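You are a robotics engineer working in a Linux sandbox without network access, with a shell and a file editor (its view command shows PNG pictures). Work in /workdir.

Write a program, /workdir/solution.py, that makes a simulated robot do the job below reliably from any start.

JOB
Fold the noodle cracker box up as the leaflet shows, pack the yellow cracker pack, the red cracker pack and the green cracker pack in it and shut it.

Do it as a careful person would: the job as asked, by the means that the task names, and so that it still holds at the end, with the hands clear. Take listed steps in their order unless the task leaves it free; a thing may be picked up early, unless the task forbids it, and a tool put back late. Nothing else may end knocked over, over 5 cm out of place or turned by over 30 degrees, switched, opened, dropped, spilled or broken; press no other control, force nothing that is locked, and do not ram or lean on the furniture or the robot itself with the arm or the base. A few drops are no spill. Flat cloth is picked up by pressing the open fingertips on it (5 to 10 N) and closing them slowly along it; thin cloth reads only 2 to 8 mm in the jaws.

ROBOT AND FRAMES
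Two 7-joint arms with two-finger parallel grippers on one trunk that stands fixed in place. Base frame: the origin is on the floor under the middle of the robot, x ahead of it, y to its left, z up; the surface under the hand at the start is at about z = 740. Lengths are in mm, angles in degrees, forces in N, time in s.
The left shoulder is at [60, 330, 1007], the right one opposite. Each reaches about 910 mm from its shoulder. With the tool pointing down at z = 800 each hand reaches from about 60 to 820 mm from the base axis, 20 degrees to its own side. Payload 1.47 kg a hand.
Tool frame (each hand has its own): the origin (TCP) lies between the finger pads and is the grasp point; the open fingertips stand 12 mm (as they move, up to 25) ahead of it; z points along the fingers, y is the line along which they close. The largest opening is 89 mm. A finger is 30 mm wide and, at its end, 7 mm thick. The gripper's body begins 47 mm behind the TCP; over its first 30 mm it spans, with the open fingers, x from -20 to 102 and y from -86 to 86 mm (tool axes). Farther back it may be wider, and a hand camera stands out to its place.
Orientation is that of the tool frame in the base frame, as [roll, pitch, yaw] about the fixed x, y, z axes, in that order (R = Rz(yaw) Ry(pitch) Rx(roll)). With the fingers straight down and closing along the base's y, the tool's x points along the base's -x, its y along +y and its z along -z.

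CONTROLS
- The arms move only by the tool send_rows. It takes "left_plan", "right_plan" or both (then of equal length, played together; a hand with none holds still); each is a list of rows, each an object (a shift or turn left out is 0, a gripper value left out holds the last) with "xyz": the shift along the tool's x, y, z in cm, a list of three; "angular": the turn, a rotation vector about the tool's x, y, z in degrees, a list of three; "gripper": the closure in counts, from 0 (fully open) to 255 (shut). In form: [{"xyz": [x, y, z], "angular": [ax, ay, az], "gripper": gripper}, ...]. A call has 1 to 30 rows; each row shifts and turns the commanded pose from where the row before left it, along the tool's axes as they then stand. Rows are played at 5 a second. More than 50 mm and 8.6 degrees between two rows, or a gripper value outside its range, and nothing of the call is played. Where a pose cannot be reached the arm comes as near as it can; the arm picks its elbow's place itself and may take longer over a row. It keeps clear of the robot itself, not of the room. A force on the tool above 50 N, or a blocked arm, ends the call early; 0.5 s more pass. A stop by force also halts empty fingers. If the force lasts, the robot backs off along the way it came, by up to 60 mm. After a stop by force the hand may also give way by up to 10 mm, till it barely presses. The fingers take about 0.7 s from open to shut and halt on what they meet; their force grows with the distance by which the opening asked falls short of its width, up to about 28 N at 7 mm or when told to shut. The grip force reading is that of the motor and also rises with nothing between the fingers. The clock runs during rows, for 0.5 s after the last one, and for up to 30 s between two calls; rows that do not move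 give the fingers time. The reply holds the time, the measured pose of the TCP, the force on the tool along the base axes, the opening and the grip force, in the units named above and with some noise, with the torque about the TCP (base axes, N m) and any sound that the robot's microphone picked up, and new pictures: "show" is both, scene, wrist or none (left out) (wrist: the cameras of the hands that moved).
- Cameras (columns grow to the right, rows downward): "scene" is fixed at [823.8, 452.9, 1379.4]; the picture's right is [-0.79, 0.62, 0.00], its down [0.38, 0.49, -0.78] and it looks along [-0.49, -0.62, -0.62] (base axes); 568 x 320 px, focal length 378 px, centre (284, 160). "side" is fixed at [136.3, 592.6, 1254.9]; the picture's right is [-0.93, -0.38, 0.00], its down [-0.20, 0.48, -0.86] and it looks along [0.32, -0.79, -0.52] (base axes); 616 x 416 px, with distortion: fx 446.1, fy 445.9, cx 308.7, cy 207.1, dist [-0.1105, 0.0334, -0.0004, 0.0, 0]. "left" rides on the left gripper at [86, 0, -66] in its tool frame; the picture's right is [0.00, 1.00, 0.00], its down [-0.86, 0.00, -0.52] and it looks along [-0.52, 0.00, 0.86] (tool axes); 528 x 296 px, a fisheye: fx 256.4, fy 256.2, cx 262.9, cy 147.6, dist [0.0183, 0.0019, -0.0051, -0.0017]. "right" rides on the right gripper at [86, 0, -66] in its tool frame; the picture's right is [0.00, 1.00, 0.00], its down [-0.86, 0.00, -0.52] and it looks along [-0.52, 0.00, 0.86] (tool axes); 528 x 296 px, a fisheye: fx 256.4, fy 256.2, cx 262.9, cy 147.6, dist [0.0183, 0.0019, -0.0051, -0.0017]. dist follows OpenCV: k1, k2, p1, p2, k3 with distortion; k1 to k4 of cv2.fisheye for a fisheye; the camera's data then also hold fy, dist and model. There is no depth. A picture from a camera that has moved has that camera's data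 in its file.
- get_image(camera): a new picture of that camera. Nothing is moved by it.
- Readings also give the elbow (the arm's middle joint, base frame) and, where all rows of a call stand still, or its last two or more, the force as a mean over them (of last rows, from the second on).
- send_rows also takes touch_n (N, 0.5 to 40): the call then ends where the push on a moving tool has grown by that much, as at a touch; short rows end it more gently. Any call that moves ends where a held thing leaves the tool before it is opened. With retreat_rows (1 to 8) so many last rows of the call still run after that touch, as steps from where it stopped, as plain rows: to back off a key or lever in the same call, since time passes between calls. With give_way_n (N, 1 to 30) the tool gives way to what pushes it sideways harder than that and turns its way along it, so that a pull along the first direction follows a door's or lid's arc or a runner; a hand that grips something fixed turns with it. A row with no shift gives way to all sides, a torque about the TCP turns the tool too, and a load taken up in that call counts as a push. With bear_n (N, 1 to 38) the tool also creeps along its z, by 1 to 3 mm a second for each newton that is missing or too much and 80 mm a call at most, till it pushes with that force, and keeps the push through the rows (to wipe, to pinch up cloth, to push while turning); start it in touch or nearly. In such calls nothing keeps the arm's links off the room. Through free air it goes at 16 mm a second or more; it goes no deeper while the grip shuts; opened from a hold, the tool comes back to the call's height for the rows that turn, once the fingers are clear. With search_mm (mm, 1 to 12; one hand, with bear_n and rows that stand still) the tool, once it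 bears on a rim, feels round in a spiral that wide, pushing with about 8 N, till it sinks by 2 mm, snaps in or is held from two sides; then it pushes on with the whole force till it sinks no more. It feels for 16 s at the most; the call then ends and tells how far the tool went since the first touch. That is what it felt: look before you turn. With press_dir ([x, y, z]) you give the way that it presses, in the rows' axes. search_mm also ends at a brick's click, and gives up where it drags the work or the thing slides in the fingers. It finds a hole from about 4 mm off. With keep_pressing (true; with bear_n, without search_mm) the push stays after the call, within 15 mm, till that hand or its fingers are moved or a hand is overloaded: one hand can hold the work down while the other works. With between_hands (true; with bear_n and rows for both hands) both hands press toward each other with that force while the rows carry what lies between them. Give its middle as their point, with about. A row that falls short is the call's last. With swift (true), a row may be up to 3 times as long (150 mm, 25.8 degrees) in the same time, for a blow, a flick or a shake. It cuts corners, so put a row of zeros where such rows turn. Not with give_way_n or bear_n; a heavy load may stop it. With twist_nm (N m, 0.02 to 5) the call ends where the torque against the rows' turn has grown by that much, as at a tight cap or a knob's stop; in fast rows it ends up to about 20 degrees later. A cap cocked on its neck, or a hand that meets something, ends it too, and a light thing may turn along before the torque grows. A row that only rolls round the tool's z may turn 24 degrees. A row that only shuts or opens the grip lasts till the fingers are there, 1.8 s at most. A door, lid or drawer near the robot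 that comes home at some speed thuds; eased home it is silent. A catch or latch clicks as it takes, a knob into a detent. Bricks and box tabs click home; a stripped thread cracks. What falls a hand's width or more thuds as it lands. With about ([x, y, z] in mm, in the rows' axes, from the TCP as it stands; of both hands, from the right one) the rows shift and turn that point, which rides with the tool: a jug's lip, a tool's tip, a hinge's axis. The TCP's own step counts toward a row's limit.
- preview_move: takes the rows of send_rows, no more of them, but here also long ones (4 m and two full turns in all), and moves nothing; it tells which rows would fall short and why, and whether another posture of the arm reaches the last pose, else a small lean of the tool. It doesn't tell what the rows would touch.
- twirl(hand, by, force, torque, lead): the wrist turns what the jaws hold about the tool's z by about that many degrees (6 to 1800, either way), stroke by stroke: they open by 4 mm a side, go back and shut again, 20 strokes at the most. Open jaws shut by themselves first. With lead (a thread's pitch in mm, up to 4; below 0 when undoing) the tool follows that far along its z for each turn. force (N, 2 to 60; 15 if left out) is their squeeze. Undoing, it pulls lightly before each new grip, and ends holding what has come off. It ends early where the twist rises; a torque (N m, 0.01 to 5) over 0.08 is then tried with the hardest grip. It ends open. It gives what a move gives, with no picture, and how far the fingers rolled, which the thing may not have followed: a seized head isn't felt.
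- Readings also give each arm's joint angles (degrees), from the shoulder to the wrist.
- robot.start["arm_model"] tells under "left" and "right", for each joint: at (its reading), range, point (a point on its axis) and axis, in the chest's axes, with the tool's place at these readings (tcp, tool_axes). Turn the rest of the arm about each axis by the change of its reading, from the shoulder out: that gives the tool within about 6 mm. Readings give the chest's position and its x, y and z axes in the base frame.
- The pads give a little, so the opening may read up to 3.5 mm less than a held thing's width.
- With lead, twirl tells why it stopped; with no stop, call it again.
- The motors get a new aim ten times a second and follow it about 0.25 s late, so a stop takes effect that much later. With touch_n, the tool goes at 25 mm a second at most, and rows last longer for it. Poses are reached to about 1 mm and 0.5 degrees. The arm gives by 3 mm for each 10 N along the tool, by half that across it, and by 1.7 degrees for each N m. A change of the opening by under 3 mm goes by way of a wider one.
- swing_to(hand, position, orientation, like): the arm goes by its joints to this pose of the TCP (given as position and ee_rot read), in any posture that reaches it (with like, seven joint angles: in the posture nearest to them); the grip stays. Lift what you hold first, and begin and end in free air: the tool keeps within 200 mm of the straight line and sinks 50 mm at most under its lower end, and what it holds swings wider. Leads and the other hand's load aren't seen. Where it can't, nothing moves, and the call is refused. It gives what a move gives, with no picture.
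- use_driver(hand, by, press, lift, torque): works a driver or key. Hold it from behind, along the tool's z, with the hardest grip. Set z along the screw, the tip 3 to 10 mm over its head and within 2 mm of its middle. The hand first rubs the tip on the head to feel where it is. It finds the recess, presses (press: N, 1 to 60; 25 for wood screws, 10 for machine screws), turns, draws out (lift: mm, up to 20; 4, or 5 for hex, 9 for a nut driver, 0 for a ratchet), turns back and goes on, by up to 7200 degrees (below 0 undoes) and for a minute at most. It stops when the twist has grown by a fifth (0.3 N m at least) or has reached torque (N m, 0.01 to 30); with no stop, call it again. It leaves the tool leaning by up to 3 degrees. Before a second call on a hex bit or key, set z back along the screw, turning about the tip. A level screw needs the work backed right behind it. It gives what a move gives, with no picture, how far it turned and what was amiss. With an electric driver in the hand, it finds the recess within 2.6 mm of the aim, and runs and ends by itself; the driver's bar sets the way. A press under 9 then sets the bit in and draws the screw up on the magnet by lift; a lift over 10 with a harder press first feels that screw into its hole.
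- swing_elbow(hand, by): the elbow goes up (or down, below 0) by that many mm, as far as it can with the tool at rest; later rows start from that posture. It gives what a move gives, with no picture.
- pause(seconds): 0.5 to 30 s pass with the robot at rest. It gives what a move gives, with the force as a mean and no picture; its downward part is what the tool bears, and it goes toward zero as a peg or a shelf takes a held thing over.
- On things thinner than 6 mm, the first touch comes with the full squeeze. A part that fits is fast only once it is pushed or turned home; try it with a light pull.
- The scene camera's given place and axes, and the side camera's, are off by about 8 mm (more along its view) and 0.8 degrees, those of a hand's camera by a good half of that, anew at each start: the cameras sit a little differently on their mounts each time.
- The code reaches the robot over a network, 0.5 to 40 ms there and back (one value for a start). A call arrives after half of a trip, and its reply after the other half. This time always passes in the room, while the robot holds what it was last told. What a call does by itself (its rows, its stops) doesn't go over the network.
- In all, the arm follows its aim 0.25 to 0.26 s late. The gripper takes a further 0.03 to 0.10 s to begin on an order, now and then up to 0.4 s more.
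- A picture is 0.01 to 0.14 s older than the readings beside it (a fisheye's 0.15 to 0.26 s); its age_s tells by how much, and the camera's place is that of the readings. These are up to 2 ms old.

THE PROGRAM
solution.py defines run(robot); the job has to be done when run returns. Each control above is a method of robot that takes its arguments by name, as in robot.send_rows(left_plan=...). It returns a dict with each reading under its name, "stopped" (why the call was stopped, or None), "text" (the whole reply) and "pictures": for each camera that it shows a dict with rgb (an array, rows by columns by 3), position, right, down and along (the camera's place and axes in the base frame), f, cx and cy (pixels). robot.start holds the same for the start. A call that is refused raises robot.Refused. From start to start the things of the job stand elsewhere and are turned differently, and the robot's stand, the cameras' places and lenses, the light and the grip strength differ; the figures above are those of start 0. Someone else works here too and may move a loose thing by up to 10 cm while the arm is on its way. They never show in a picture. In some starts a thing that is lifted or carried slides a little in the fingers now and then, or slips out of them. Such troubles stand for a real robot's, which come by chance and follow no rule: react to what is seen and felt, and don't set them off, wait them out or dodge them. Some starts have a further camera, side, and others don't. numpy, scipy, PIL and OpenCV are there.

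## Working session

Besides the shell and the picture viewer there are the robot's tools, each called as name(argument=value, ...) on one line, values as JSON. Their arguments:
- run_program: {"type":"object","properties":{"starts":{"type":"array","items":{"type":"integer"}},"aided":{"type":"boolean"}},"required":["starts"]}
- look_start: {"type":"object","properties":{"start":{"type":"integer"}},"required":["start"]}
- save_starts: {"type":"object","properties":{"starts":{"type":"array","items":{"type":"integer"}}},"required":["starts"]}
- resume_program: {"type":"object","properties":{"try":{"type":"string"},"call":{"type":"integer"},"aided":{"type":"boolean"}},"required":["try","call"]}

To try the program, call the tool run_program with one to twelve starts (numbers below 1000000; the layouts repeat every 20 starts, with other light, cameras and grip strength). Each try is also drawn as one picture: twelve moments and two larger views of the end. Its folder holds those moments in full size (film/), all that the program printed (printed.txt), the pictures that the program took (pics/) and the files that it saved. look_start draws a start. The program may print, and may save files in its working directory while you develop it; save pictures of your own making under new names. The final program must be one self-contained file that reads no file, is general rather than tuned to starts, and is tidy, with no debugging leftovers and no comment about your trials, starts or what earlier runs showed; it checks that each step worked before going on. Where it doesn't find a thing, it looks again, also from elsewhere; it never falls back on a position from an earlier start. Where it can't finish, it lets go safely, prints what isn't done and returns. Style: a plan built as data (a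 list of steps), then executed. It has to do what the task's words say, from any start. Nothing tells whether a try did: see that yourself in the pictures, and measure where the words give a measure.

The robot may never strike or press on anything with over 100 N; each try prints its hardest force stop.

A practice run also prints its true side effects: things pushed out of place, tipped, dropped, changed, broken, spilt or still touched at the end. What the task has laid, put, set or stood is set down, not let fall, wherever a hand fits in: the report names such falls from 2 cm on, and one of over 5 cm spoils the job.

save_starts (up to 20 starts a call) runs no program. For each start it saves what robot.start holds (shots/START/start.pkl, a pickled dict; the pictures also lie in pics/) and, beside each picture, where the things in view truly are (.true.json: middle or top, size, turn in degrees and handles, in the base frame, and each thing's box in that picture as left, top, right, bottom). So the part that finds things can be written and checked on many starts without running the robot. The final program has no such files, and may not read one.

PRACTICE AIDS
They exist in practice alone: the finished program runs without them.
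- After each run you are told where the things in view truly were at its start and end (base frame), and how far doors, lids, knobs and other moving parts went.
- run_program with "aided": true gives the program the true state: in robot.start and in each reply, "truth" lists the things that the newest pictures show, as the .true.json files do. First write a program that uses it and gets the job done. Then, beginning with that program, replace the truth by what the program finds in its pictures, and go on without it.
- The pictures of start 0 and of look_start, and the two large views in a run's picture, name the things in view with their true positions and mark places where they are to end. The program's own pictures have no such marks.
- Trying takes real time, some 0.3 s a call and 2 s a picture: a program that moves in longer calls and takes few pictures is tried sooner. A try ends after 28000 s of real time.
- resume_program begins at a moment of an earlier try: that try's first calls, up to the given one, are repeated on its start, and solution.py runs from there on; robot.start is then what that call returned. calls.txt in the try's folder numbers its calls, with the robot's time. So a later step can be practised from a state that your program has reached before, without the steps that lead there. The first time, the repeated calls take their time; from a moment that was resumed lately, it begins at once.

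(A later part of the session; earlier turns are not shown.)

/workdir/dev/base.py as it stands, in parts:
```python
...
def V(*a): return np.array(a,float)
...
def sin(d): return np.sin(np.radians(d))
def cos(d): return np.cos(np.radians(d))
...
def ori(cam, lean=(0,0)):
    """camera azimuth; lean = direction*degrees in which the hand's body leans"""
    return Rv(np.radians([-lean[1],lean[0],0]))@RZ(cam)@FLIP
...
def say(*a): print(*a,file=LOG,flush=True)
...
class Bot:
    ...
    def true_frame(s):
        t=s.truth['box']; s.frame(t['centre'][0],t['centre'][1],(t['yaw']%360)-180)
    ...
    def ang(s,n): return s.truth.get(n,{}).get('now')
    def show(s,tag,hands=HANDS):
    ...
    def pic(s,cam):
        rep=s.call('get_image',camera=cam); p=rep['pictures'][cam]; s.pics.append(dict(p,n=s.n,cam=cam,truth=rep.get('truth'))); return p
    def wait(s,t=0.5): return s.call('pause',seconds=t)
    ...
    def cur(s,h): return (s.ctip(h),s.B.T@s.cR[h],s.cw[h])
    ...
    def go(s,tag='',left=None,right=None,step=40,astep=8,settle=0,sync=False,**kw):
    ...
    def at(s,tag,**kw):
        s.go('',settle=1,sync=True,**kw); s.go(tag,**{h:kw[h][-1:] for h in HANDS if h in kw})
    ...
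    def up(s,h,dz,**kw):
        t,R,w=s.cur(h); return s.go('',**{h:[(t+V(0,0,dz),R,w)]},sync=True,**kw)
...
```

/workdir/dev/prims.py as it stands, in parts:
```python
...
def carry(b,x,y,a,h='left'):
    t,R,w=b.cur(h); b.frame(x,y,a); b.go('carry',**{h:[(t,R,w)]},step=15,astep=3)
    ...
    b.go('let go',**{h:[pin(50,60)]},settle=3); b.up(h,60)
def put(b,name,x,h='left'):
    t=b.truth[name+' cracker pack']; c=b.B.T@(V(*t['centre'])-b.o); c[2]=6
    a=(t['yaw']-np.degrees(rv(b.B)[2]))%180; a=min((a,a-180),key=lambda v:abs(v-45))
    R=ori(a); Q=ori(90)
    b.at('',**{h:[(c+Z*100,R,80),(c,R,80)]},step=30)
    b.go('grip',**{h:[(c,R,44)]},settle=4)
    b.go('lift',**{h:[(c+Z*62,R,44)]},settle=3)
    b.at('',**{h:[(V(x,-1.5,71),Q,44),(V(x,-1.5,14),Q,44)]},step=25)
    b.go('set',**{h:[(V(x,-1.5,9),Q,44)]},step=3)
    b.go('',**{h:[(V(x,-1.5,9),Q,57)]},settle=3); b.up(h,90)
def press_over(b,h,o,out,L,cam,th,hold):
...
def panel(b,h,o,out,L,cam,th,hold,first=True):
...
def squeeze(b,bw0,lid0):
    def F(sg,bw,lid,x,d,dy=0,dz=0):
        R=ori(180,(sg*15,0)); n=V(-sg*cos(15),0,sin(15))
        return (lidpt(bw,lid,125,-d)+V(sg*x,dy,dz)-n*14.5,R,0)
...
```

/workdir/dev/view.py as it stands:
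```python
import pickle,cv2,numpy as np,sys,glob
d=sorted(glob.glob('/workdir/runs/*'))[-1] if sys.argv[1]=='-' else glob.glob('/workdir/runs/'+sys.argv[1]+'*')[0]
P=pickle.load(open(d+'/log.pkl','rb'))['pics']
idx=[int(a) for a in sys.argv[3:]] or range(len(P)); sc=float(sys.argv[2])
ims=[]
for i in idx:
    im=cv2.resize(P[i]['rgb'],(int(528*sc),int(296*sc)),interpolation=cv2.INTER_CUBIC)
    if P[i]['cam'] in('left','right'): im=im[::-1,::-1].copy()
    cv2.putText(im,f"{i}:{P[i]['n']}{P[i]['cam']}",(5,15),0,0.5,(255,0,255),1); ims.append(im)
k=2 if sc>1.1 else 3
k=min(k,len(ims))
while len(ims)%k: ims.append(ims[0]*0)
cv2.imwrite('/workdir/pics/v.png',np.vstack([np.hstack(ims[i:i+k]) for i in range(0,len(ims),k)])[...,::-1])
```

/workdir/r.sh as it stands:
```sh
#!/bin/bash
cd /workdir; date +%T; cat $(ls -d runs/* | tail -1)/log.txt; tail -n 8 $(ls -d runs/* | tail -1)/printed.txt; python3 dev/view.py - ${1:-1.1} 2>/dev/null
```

```bash
cd /workdir; ./r.sh | sed -E 's/ (RS|LS|RFE|LFE|FW|WT|IW|RBE|LBE)[=?][0-9]+//g' | grep -v " push \| low "
```

```text
13:54:53
   shift -0.8
  7  374s second   R[  65.9 -205.1   31.4] F[ 5.  -0.   0.4] w71 box[0. 0. 2.]0/0 LW=85
  8  375s over     R[  69.4 -205.1   33.3] F[ 3.9 -0.3 -1.2] w40 box[0. 0. 2.]0/0 LW=106
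  9  377s off      R[ 101.1 -205.5   76.3] F[ 0.6 -0.5  0.9] w60 box[0. 0. 2.]0/0 LW=53
 17  388s hold     L[  31.  -177.8    5.1] F[-3.1  6.5 24.1] w0 box[ 0.9 -2.1  2. ]0/0 LW=53
 27  398s arc      R[ -91.5 -205.5    7.6] F[-13.7  -2.8  -0.4] w72 box[7.1 0.5 2. ]0/0 RW=9 LW=53
 28  399s arc      R[ -88.9 -205.3   16. ] F[-12.8  -3.2  -0.5] w72 box[8.1 0.4 2. ]0/0 RW=21 LW=53
 29  400s arc      R[ -86.2 -205.3   21.3] F[-13.   -3.8   1.6] w73 box[8.1 0.4 2. ]0/0 RW=29 LW=53
 30  402s arc      R[ -81.5 -205.3   26.9] F[-14.3  -2.7   4.9] w73 box[8.1 0.4 2. ]0/0 RW=41 LW=53
   shift -0.9
 38  411s second   R[ -66.7 -204.2   31.8] F[-5.6 -0.1  0.8] w71 box[0. 0. 2.]0/0 RW=83 LW=53
 39  412s over     R[ -71.2 -204.7   31.8] F[-3.9 -0.  -0.8] w40 box[0. 0. 2.]0/0 RW=101 LW=53
 40  414s off      R[-100.8 -205.    76.7] F[-0.3  0.1 -0.3] w60 box[0. 0. 2.]0/0 RW=52 LW=53
 47  424s hold     L[   0.9 -188.3    5.3] F[-3.3  6.  23.6] w0 box[ 0.9 -1.1  1. ]0/0 RW=52 LW=53
 56  433s arc      R[   0.6 -300.     5.8] F[  0.2 -15.8  -0.6] w73 box[0. 0. 2.]0/0 RW=52 LW=53 FL=6
 57  434s arc      R[   0.8 -298.2   14.2] F[ -0.5 -15.4   0.5] w73 box[0. 0. 2.]0/0 RW=52 LW=53 FL=18
 58  435s arc      R[   0.6 -295.2   21.2] F[ -1.9 -13.9   2.3] w73 box[0. 0. 2.]0/0 RW=52 LW=53 FL=29
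 59  436s arc      R[   0.6 -289.9   28.3] F[ -2.5 -12.6   4.6] w73 box[0. 0. 2.]0/0 RW=52 LW=53 FL=42
   shift -1.5
 67  446s second   R[   0.7 -272.7   30.4] F[ -0.7 -18.   -3. ] w70 box[0. 0. 2.]0/0 RW=52 LW=53 FL=76
 68  448s over     R[   3.4 -252.3   13.7] F[ -4.3 -18.5  11.5] w41 box[0. 0. 2.]0/0 RW=52 LW=53 FL=159
 69  449s press    R[   3.5 -252.     8.5] F[ -1.2 -17.2  10.1] w41 box[0. 0. 2.]0/0 RW=52 LW=53 FL=170
 70  454s held     R[   3.6 -252.     8.4] F[ -0.9 -16.8  10. ] w41 box[0. 0. 2.]0/0 RW=52 LW=53 FL=170
 71  456s off      R[   0.7 -300.5   76.8] F[-0.  -0.5  1. ] w60 box[ 0.9 -1.1  1. ]0/0 RW=52 LW=53 FL=99
 74  458s flat     L[  -1.2 -183.9   93. ] F[ 0.2 -0.1  0.2] w0 R[   0.9 -300.9   76.3] F[ 0.2 -0.3  0.1] w60 box[ 1.  -0.1  2. ]0/0 RW=52 LW=53 FL=99
 79  466s grab     L[54.8 83.8 17. ] F[ 0.4  0.3 -0.1] w10 box[0. 0. 2.]0/0 RW=52 LW?53 FL=99
 82  472s pinch    R[ -96.6 -228.9   18.3] F[0.7 1.9 2.7] w3 box[-0.1 -1.   2. ]0/0 RW=90 LW?53 FL=99
 84  480s pull     R[-97.5 -66.5 143.6] F[-1.3 -1.8  0.2] w3 box[0.1 1.  3. ]0/0 BW=87 LID=5 RW=89 LW?53 FL=99
 85  480s up       L[55.6 84.3 17.2] F[ 1.4  1.8 -0.1] w10 R[-97.5 -66.5 143.6] F[-1.3 -1.8  0.2] w3 box[0.1 1.  3. ]0/0 BW=87 LID=5 RW=89 LW?53 FL=99
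 86  484s lid      R[ -96.5 -100.9  123.8] F[1.4 1.5 3.3] w3 box[ 0.9 -1.1  2. ]0/0 BW=40 LID=55 RW=90 LW?53 FL=99
 87  484s lid      L[55.  82.5 17.6] F[-0.8 -2.5  0. ] w10 R[ -96.5 -100.9  123.8] F[1.4 1.5 3.3] w3 box[ 0.9 -1.1  2. ]0/0 BW=40 LID=55 RW=90 LW?53 FL=99
 88  485s back     R[ -97.4 -129.1  130.2] F[ 0.6  1.3 -0.6] w3 box[-0.1 -1.   3. ]0/0 BW=42 LID=33 RW=89 LW?53 FL=99
 89  487s let go   R[-105.  -130.5  131. ] F[ 0.1 -0.4 -0.1] w69 box[ 1.  -0.1  2. ]0/0 BW=39 LID=25 RW=52 LW?53 FL=99
 94  491s raised   L[ 55.3  83.8 107.4] F[ 0.4 -0.3 -0.6] w40 R[-105.8  -84.   183.7] F[ 0.9  0.9 -1.3] w69 box[1.1 0.9 1. ]0/0 BW=39 LID=25 RW=52 LW?53 FL=99
 96  496s ready    L[129.4 -55.3 240.1] F[-0.1 -0.9 -0.7] w0 R[-150.  -120.9  240.1] F[ 0.2 -0.2  0.8] w0 box[0. 0. 1.]0/0 BW=39 LID=25 RW=52 LW=53 FL=99 REACH:row 21 (row 21: the arm is stretched; short by 4.0 mm and 3.
 97  498s above    L[130.8 -54.2 239.5] F[0.2 0.8 0.5] w0 R[-152.2 -143.1  233.8] F[-0.4  0.2 -0.1] w0 box[0. 0. 1.]0/0 BW=39 LID=25 RW=52 LW=53 FL=99 REACH:row 1 (row 1: the arm is stretched; short by 33.0 mm and 7.0
 98  499s beside   L[140.5 -42.2 161.3] F[0.9 0.3 0.2] w0 R[-157.9 -143.5  153.3] F[ 0.2 -0.3  0.3] w0 box[0. 0. 1.]0/0 BW=39 LID=25 RW=52 LW=53 FL=99
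 99  502s squeeze  L[112.3 -70.3 151.5] F[-0.1 -0.4  0.1] w0 R[-117.9 -138.7  149.9] F[ 0.2 -0.1 -0. ] w0 box[0. 0. 1.]0/0 BW=38 LID=25 RW=52 LW=53 FL=99
101  502s seen     L[112.3 -70.3 151.5] F[-0.1 -0.4  0.1] w0 R[-117.9 -138.7  149.9] F[ 0.2 -0.1 -0. ] w0 box[0. 0. 1.]0/0 BW=38 LID=25 RW=52 LW=53 FL=99
102  504s 42/38    L[ 81.3 -45.8 159.3] F[-0.3  0.1  0.1] w0 R[-116.1  -99.7  158.1] F[0.3 0.4 0.2] w0 box[0. 0. 1.]0/0 BW=38 LID=25 RW=52 LW=53 FL=99
103  505s 48/50    L[ 48.8 -17.6 156.6] F[ 0.4  1.2 -0.5] w0 R[-116.6  -57.5  155.5] F[ 0.2  0.2 -0.1] w0 box[0. 0. 1.]0/0 BW?38 LID=25 RW=52 LW=53 FL=99
104  507s 57/51    L[ 29.2  -0.3 151.8] F[-0.4 -0.4  0. ] w0 R[-117.3  -31.1  151.4] F[-0.5  0.3  0.5] w0 box[0. 0. 1.]0/0 BW?38 LID=25 RW=52 LW=53 FL?99
105  508s 65/52    L[ 14.2  16.3 145. ] F[ 1.   0.1 -0.8] w0 R[-119.    -7.8  143.8] F[-0.3  0.   0.1] w0 box[0. 0. 1.]0/0 BW=38 LID=25 RW=52 LW?53 FL?99
106  508s   seen   L[ 14.2  16.3 145. ] F[ 1.   0.1 -0.8] w0 R[-119.    -7.8  143.8] F[-0.3  0.   0.1] w0 box[0. 0. 1.]0/0 BW=38 LID=25 RW=52 LW?53 FL?99
107  509s 74/53    L[ -2.4  33.7 133.2] F[-0.6 -0.5  0. ] w0 R[-120.1   15.3  131.8] F[-0.7  0.2  0.5] w0 box[0. 0. 1.]0/0 BW=38 LID=25 RW=52 LW?53 FL?99
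108  510s 82/54    L[-15.7  48.6 118.7] F[-0.1  0.5  0. ] w0 R[-121.4   34.8  117.7] F[-0.3 -1.  -0.2] w0 box[0. 0. 1.]0/0 BW=38 LID=25 RW=52 LW?53 FL?99
109  510s   seen   L[-15.7  48.6 118.7] F[-0.1  0.5  0. ] w0 R[-121.4   34.8  117.7] F[-0.3 -1.  -0.2] w0 box[0. 0. 1.]0/0 BW=38 LID=25 RW=52 LW?53 FL?99
110  512s 90/56    L[-26.1  64.3 100.3] F[ 0.2  0.8 -0.4] w0 R[-124.7   53.9   98.9] F[ 0.7 -0.6  0. ] w0 box[0. 0. 1.]0/0 BW=38 LID=25 RW=52 LW?53 FL?99
111  513s 90/64    L[-28.9  72.3  83.6] F[-0.1  0.6 -0.5] w0 R[-126.5   61.3   81.7] F[ 0.5 -0.3  0. ] w0 box[0. 0. 1.]0/0 BW=38 LID=25 RW=52 LW?53 FL?99
112  513s   seen   L[-28.9  72.3  83.6] F[-0.1  0.6 -0.5] w0 R[-126.5   61.3   81.7] F[ 0.5 -0.3  0. ] w0 box[0. 0. 1.]0/0 BW=38 LID=25 RW=52 LW?53 FL?99
113  514s 90/71    L[-29.2  77.8  69.2] F[ 0.6  1.1 -0.1] w0 R[-128.8   63.9   66.4] F[0.  0.1 0.1] w0 box[0. 0. 1.]0/0 BW=38 LID=25 RW=52 LW?53 FL?99
114  515s 90/78    L[-27.6  81.2  54. ] F[-0.2  1.8 -0.1] w0 R[-130.6   65.    51.2] F[ 0.3  0.6 -0.4] w0 box[0. 0. 1.]0/0 BW=38 LID=25 RW=52 LW?53 FL?99
115  515s   seen   L[-27.6  81.2  54. ] F[-0.2  1.8 -0.1] w0 R[-130.6   65.    51.2] F[ 0.3  0.6 -0.4] w0 box[0. 0. 1.]0/0 BW=38 LID=25 RW=52 LW?53 FL?99
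116  518s let go   L[-14.9  95.5 141.4] F[0.  0.2 0.9] w0 R[-161.    65.8  136.8] F[-0.4  0.   0.3] w0 box[0. 0. 1.]0/0 BW=38 LID=25 RW=52 LW?53 FL?99
119  520s free     L[-15.   95.8 141.5] F[ 0.  -0.  -0.2] w0 R[-161.    65.6  136.5] F[0.  0.1 0.2] w0 box[0. 0. 1.]0/0 BW=38 LID=25 RW=52 LW?53 FL=99
121  524s home     L[-38.  106.2 171.5] F[ 4.1 -2.6 -2.5] w0 R[-123.2   64.4   84.8] F[-3.2  2.7  1.8] w0 box[0. 0. 1.]0/0 BW=38 LID=25 RW=52 LW?53 FL=99 REACH:row 12 (row 12: the arm would meet the other arm; short by 5
123  525s shut     L[-37.3 103.9 176.5] F[ 6.4 -4.4  5.4] w0 R[-131.3   64.8  180.9] F[-6.8  4.4 -5.7] w0 box[0. 0. 1.]0/0 BW=38 LID=25 RW=52 LW?53 FL=99
124  536s later    L[-37.2 104.1 176.4] F[ 6.6 -4.8  5.3] w0 R[-131.2   65.   180.9] F[-6.6  4.8 -5.3] w0 box[0. 0. 1.]0/0 BW=38 LID=25 RW=52 LW?53 FL=99
125  546s later    L[-37.2 104.1 176.4] F[ 6.6 -4.8  5.4] w0 R[-131.2   65.   180.9] F[-6.6  4.7 -5.2] w0 box[0. 0. 1.]0/0 BW=38 LID=25 RW=52 LW?53 FL=99
126  557s later    L[-37.2 104.1 176.4] F[ 6.5 -4.8  5.2] w0 R[-131.2   65.   181. ] F[-6.5  4.7 -5.2] w0 box[0. 0. 1.]0/0 BW=38 LID=25 RW=52 LW?53 FL=99
```

```bash
cd /workdir
python3 - <<'E'
s=open('dev/base.py').read()
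s=s.replace("            k=done\n","            k=done\n            if any('out of reach' in key or 'short' in key for key in rep): s.show('SHORT'); raise RuntimeError('reach')\n")
open('dev/base.py','w').write(s)
s=open('dev/prims.py').read()
s=s.replace("R=ori(180,(sg*15,0)); n=V(-sg*cos(15),0,sin(15))","R=ori(180,(sg*13,0)); n=V(-sg*cos(13),0,sin(13))")
s=s.replace("def put(b,name,x,h='left'):","def put(b,name,x,h='left',gz=6):").replace("c[2]=6","c[2]=gz").replace("(V(x,-1.5,71),Q,44),(V(x,-1.5,14),Q,44)","(V(x,-1.5,65+gz),Q,44),(V(x,-1.5,8+gz),Q,44)").replace("(V(x,-1.5,9),Q,44)","(V(x,-1.5,2+gz),Q,44)").replace("(V(x,-1.5,9),Q,57)","(V(x,-1.5,2+gz),Q,56)")
open('dev/prims.py','w').write(s)
E
cat > dev/e26.py <<'E'
def packs(b):
    say('   ',*[f"{n} {b.B.T@(V(*b.truth[n+' cracker pack']['centre'])-b.o)}" for n in ('yellow','red','green')])
def main(b):
    b.true_frame(); b.cw['left']=40; b.cw['right']=70
    b.go('',right=[((-150,-200,240),ori(90),0)]); b.pic('left')
    put(b,'yellow',-40); b.true_frame(); put(b,'red',40); b.true_frame()
    Q=ori(90); b.at('',left=[((0,-1.5,90),Q,0)],step=25)
    for z in (18,14,11,8):
        b.at('',left=[((0,-1.5,z),Q,0)],step=25)
        b.go('spread',left=[((0,-1.5,z),Q,w) for w in (10,20,30,36)],settle=3); b.pic('left'); packs(b)
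        b.go('',left=[((0,-1.5,z),Q,0)],settle=2)
    b.at('',left=[((0,-1.5,14),Q,0)],step=25)
    b.go('spread',left=[((0,-1.5,14),Q,w) for w in (20,35,45,52,57)],settle=3); b.pic('left'); packs(b); b.up('left',90)
    put(b,'green',0,gz=11); b.pic('left'); packs(b); b.true_frame()
    b.at('',left=[((0,83,100),ori(0),26),((0,83,27),ori(0),26)],step=25)
    b.go('grab',left=[((0,83,27),ori(0),0)],settle=3,sync=True)
    carry(b,375,20,5); t,R,w=b.cur('left'); b.go('',left=[(t,R,26)],settle=2); b.up('left',90); b.pic('left'); packs(b); b.show('moved'); b.true_frame()
    b.go('',left=[((100,60,220),ori(0),0),((150,-100,220),ori(180),0)],right=[((-150,-120,240),ori(180),0)]); b.pic('right'); b.true_frame(); b.show('ready')
    squeeze(b,38,b.ang('lid'))
    b.go('',left=[((150,150,200),ori(180),0)]); b.go('',right=[((-20,45,150),ori(180),0)])
    b.go('home',right=[((-20,45,85),ori(180),0),((-20,45,50),ori(180),0)],step=5,settle=5)
    b.up('right',100); b.pic('right'); b.show('shut')
    for i in range(3): b.wait(10); b.show('later')
E
cat dev/base.py dev/prims.py dev/e26.py > solution.py
```

```text
(no output)
```

resume_program(try="040_start1", call=339, aided=true)

```text
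start 1: the program ran to its end; ended at 587 s after 67 calls; force stops 0; side effects: none; picture: runs/041_start1/film.png
truly, at the start (base frame, mm): noodle cracker box middle [388.0, -211.0, 741.0], turned -177.0 degrees; yellow cracker pack middle [407.0, 53.0, 750.0], turned 23.0 degrees; noodle cracker box inside top [388.0, -213.0, 743.0], turned -177.0 degrees; red cracker pack middle [385.0, 191.0, 750.0], turned -15.0 degrees; green cracker pack middle [566.0, 61.0, 750.0], turned -132.0 degrees; bamboo slat middle [405.0, 292.0, 756.0], turned 0.0 degrees; dowel cap middle [550.0, 330.0, 749.0], turned 90.0 degrees; bamboo slat middle [405.0, 346.0, 756.0], turned 0.0 degrees; dowel cap middle [605.0, 330.0, 749.0], turned 90.0 degrees; dowel cap middle [550.0, 385.0, 749.0], turned 90.0 degrees; bamboo slat middle [405.0, 400.0, 756.0], turned 0.0 degrees; dowel cap middle [605.0, 385.0, 749.0], turned 90.0 degrees; bamboo slat middle [405.0, 454.0, 756.0], turned 0.0 degrees; noodle cracker box front wall middle [382.0, -101.0, 741.0], turned to -0.0 degrees (shut 90.0, open 0.0); noodle cracker box left side middle [513.0, -205.0, 741.0], turned to 0.0 degrees (shut 90.0, open 0.0); noodle cracker box wall top middle [380.0, -73.0, 741.0], turned to -0.0 degrees (shut 90.0, open 0.0)
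truly, at the end (base frame, mm): noodle cracker box middle [376.0, 19.0, 741.0], turned -175.0 degrees; yellow cracker pack middle [313.0, 12.0, 753.0], turned 95.0 degrees; noodle cracker box inside top [376.0, 18.0, 743.0], turned -175.0 degrees; red cracker pack middle [441.0, 22.0, 753.0], turned 95.0 degrees; green cracker pack middle [376.0, 18.0, 753.0], turned -85.0 degrees; noodle cracker box left lid wing middle [497.0, -120.0, 853.0], turned to 53.2 degrees (shut 90.0, open 0.0); noodle cracker box right lid wing middle [281.0, -140.0, 853.0], turned to 52.0 degrees (shut 90.0, open 0.0); noodle cracker box lid flap middle [392.0, -160.0, 922.0], turned to 99.0 degrees (shut 90.0, open 0.0); noodle cracker box lid middle [390.0, -142.0, 844.0], turned to 24.8 degrees (shut 90.0, open 0.0); noodle cracker box left back ear middle [457.0, -58.0, 765.0], turned to 86.8 degrees (shut 90.0, open 0.0); noodle cracker box right back ear middle [310.0, -72.0, 765.0], turned to 87.5 degrees (shut 90.0, open 0.0); noodle cracker box left side middle [477.0, 28.0, 766.0], turned to 90.7 degrees (shut 90.0, open 0.0); box leaflet middle [777.0, -75.0, 873.0], turned -90.0 degrees; noodle cracker box back wall middle [385.0, -86.0, 756.0], turned to 38.1 degrees (shut 90.0, open 0.0); noodle cracker box right side middle [275.0, 10.0, 766.0], turned to 90.8 degrees (shut 90.0, open 0.0); noodle cracker box wall top middle [368.0, 102.0, 790.0], turned to 78.2 degrees (shut 90.0, open 0.0)
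truly, parts that move: noodle cracker box front wall turns from 90 (shut) to 0 (open) degrees: -0 at the start, -0 to 89.8 on the way, 89.5 at the end; noodle cracker box left side turns from 90 (shut) to 0 (open) degrees: 0 at the start, 0 to 90.8 on the way, 90.7 at the end; noodle cracker box wall top turns from 90 (shut) to 0 (open) degrees: -0 at the start, -0 to 83.2 on the way, 78.2 at the end; noodle cracker box lid turns from 90 (shut) to 0 (open) degrees: 0.1 at the start, 0 to 54.8 on the way, 24.8 at the end; noodle cracker box back wall turns from 90 (shut) to 0 (open) degrees: -0.1 at the start, -0.5 to 86.7 on the way, 38.1 at the end; noodle cracker box left lid wing turns from 90 (shut) to 0 (open) degrees: 18.7 at the start, 18.7 to 105.7 on the way, 53.2 at the end; noodle cracker box right back ear turns from 90 (shut) to 0 (open) degrees: 87.5 at the start, 87.3 to 89.4 on the way, 87.5 at the end; noodle cracker box right lid wing turns from 90 (shut) to 0 (open) degrees: 0.3 at the start, 0.2 to 101.3 on the way, 52 at the end
```

```bash
cd /workdir; ./r.sh | sed -E 's/ (RS|LS|RFE|LFE|FW|WT|IW|RBE|LBE)[=?][0-9]+//g' | grep -v " push \| low "
```

```text
14:01:26
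  5  498s grip     L[ 22.6 164.8   6.5] F[-0.2 -0.  -0.2] w52 box[0. 0. 1.]0/0 BW?39 LID=25 RW=52 FL=99
  6  500s lift     L[ 21.7 163.9  67.7] F[-0.1  0.1  0. ] w52 box[0. 0. 1.]0/0 BW?39 LID=25 RW=52 FL=99
  9  504s set      L[-40.3  -1.6  14.9] F[-1.   3.7 13.3] w52 box[-1.   0.1  1. ]0/0 BW=39 LID=25 RW=52 FL=99
 14  513s grip     L[ 11.1 304.1   7.4] F[-0.1 -0.   0.1] w52 box[0. 0. 1.]0/0 BW?39 LID=25 RW=52 FL=99
 15  515s lift     L[ 10.7 304.   69.9] F[-0.5  0.  -0.2] w52 box[0. 0. 1.]0/0 BW?39 LID=25 RW=52 FL=99
 18  520s set      L[40.2 -2.5 10.2] F[-0.3  0.7 -0.7] w52 box[0. 0. 1.]0/0 BW=39 LID=25 RW=52 FL=99
 25  529s spread   L[ 0.8 -2.4 18.2] F[ 0.  -0.   0.1] w37 box[0. 0. 1.]0/0 BW=39 LID=25 RW=52 LW?53 FL=99
    yellow [-51.3  -2.4  13. ] red [53.9 -3.8 13. ] green [182.7 161.6  10. ]
 30  534s spread   L[ 0.2 -1.4 13.9] F[ 0.1 -0.1  0. ] w36 box[0. 0. 1.]0/0 BW=39 LID=25 RW=52 LW?53 FL=99
    yellow [-57.3  -2.   13. ] red [57.9 -3.  13. ] green [182.7 161.6  10. ]
 35  540s spread   L[ 0.1 -2.5 10.9] F[ 0.1  0.3 -0.1] w36 box[0. 0. 1.]0/0 BW=39 LID=25 RW=52 LW?53 FL=99
    yellow [-58.3  -1.9  13. ] red [58.9 -3.1 13. ] green [182.7 161.6  10. ]
 40  546s spread   L[ 0.1 -0.9  8. ] F[ 0.1 -0.1 -0.1] w36 box[0. 0. 1.]0/0 BW=39 LID=25 RW=52 LW?53 FL=99
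    yellow [-58.3  -1.9  13. ] red [58.9 -3.1 13. ] green [182.7 161.6  10. ]
 45  552s spread   L[ 0.3 -1.7 15.4] F[-0.4  0.7  2.9] w58 box[0. 0. 1.]0/0 BW=39 LID=25 RW=52 LW?53 FL=99
    yellow [-63.3  -2.6  13. ] red [62.9 -3.4 13. ] green [182.7 161.6  10. ]
 50  559s grip     L[182.1 161.4  12.2] F[ 0.3 -0.1 -0.5] w52 box[0. 0. 1.]0/0 BW?39 LID=25 RW=52 LW?53 FL=99
 51  561s lift     L[183.  161.5  74.9] F[-0.1  0.1 -0.4] w52 box[0. 0. 1.]0/0 BW?39 LID=25 RW=52 LW?53 FL=99
 54  566s set      L[ 0.7 -2.2 15.5] F[-0.4  0.7  2. ] w52 box[0. 0. 1.]0/0 BW=39 LID=25 RW=52 LW?53 FL=99
    yellow [-63.3  -2.6  13. ] red [64.9 -3.5 13. ] green [ 0.9 -1.1 13. ]
 60  574s grab     L[-0.2 82.7 27. ] F[-0.2  0.3 -0.2] w10 box[-0.1 -1.   1. ]0/0 BW=38 LID=25 RW=52 LW?53 FL=99
 61  576s carry    L[ 0.1 82.1 26.9] F[-0.7 -0.3  4.6] w10 box[ 0.9 -1.1  1. ]0/0 BW=38 LID?25 RW=52 LW?53 FL=99
    yellow [-62.5  -2.6  13. ] red [65.9 -3.8 13. ] green [ 0.8 -2.1 13. ]
 64  579s moved    L[ -0.6  83.2 117.1] F[ 0.1  1.2 -0.7] w27 R[-143.8 -330.4  239.9] F[0.8 0.2 0.1] w0 box[ 0.9 -1.1  1. ]0/0 BW=38 LID?25 RW=52 LW?53 FL=99
 66  585s ready    L[ 150.6 -102.   219.7] F[-0.6 -0.6 -0.6] w0 R[-149.7 -119.5  239.7] F[ 0.5 -0.2  0.2] w0 box[0. 0. 1.]0/0 BW=38 LID=25 RW=52 LW=53 FL=99
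 67  587s SHORT    L[ 152.2 -144.6  223.8] F[ 0.5  0.3 -0.8] w0 R[-152.9 -165.4  227.6] F[0.3 0.4 0.4] w0 box[0. 0. 1.]0/0 BW=38 LID=25 RW=52 LW=53 FL=99 REACH:row 2 (row 2: the arm is stretched; short by 23.0 mm and 4.0
FAILED reach
```

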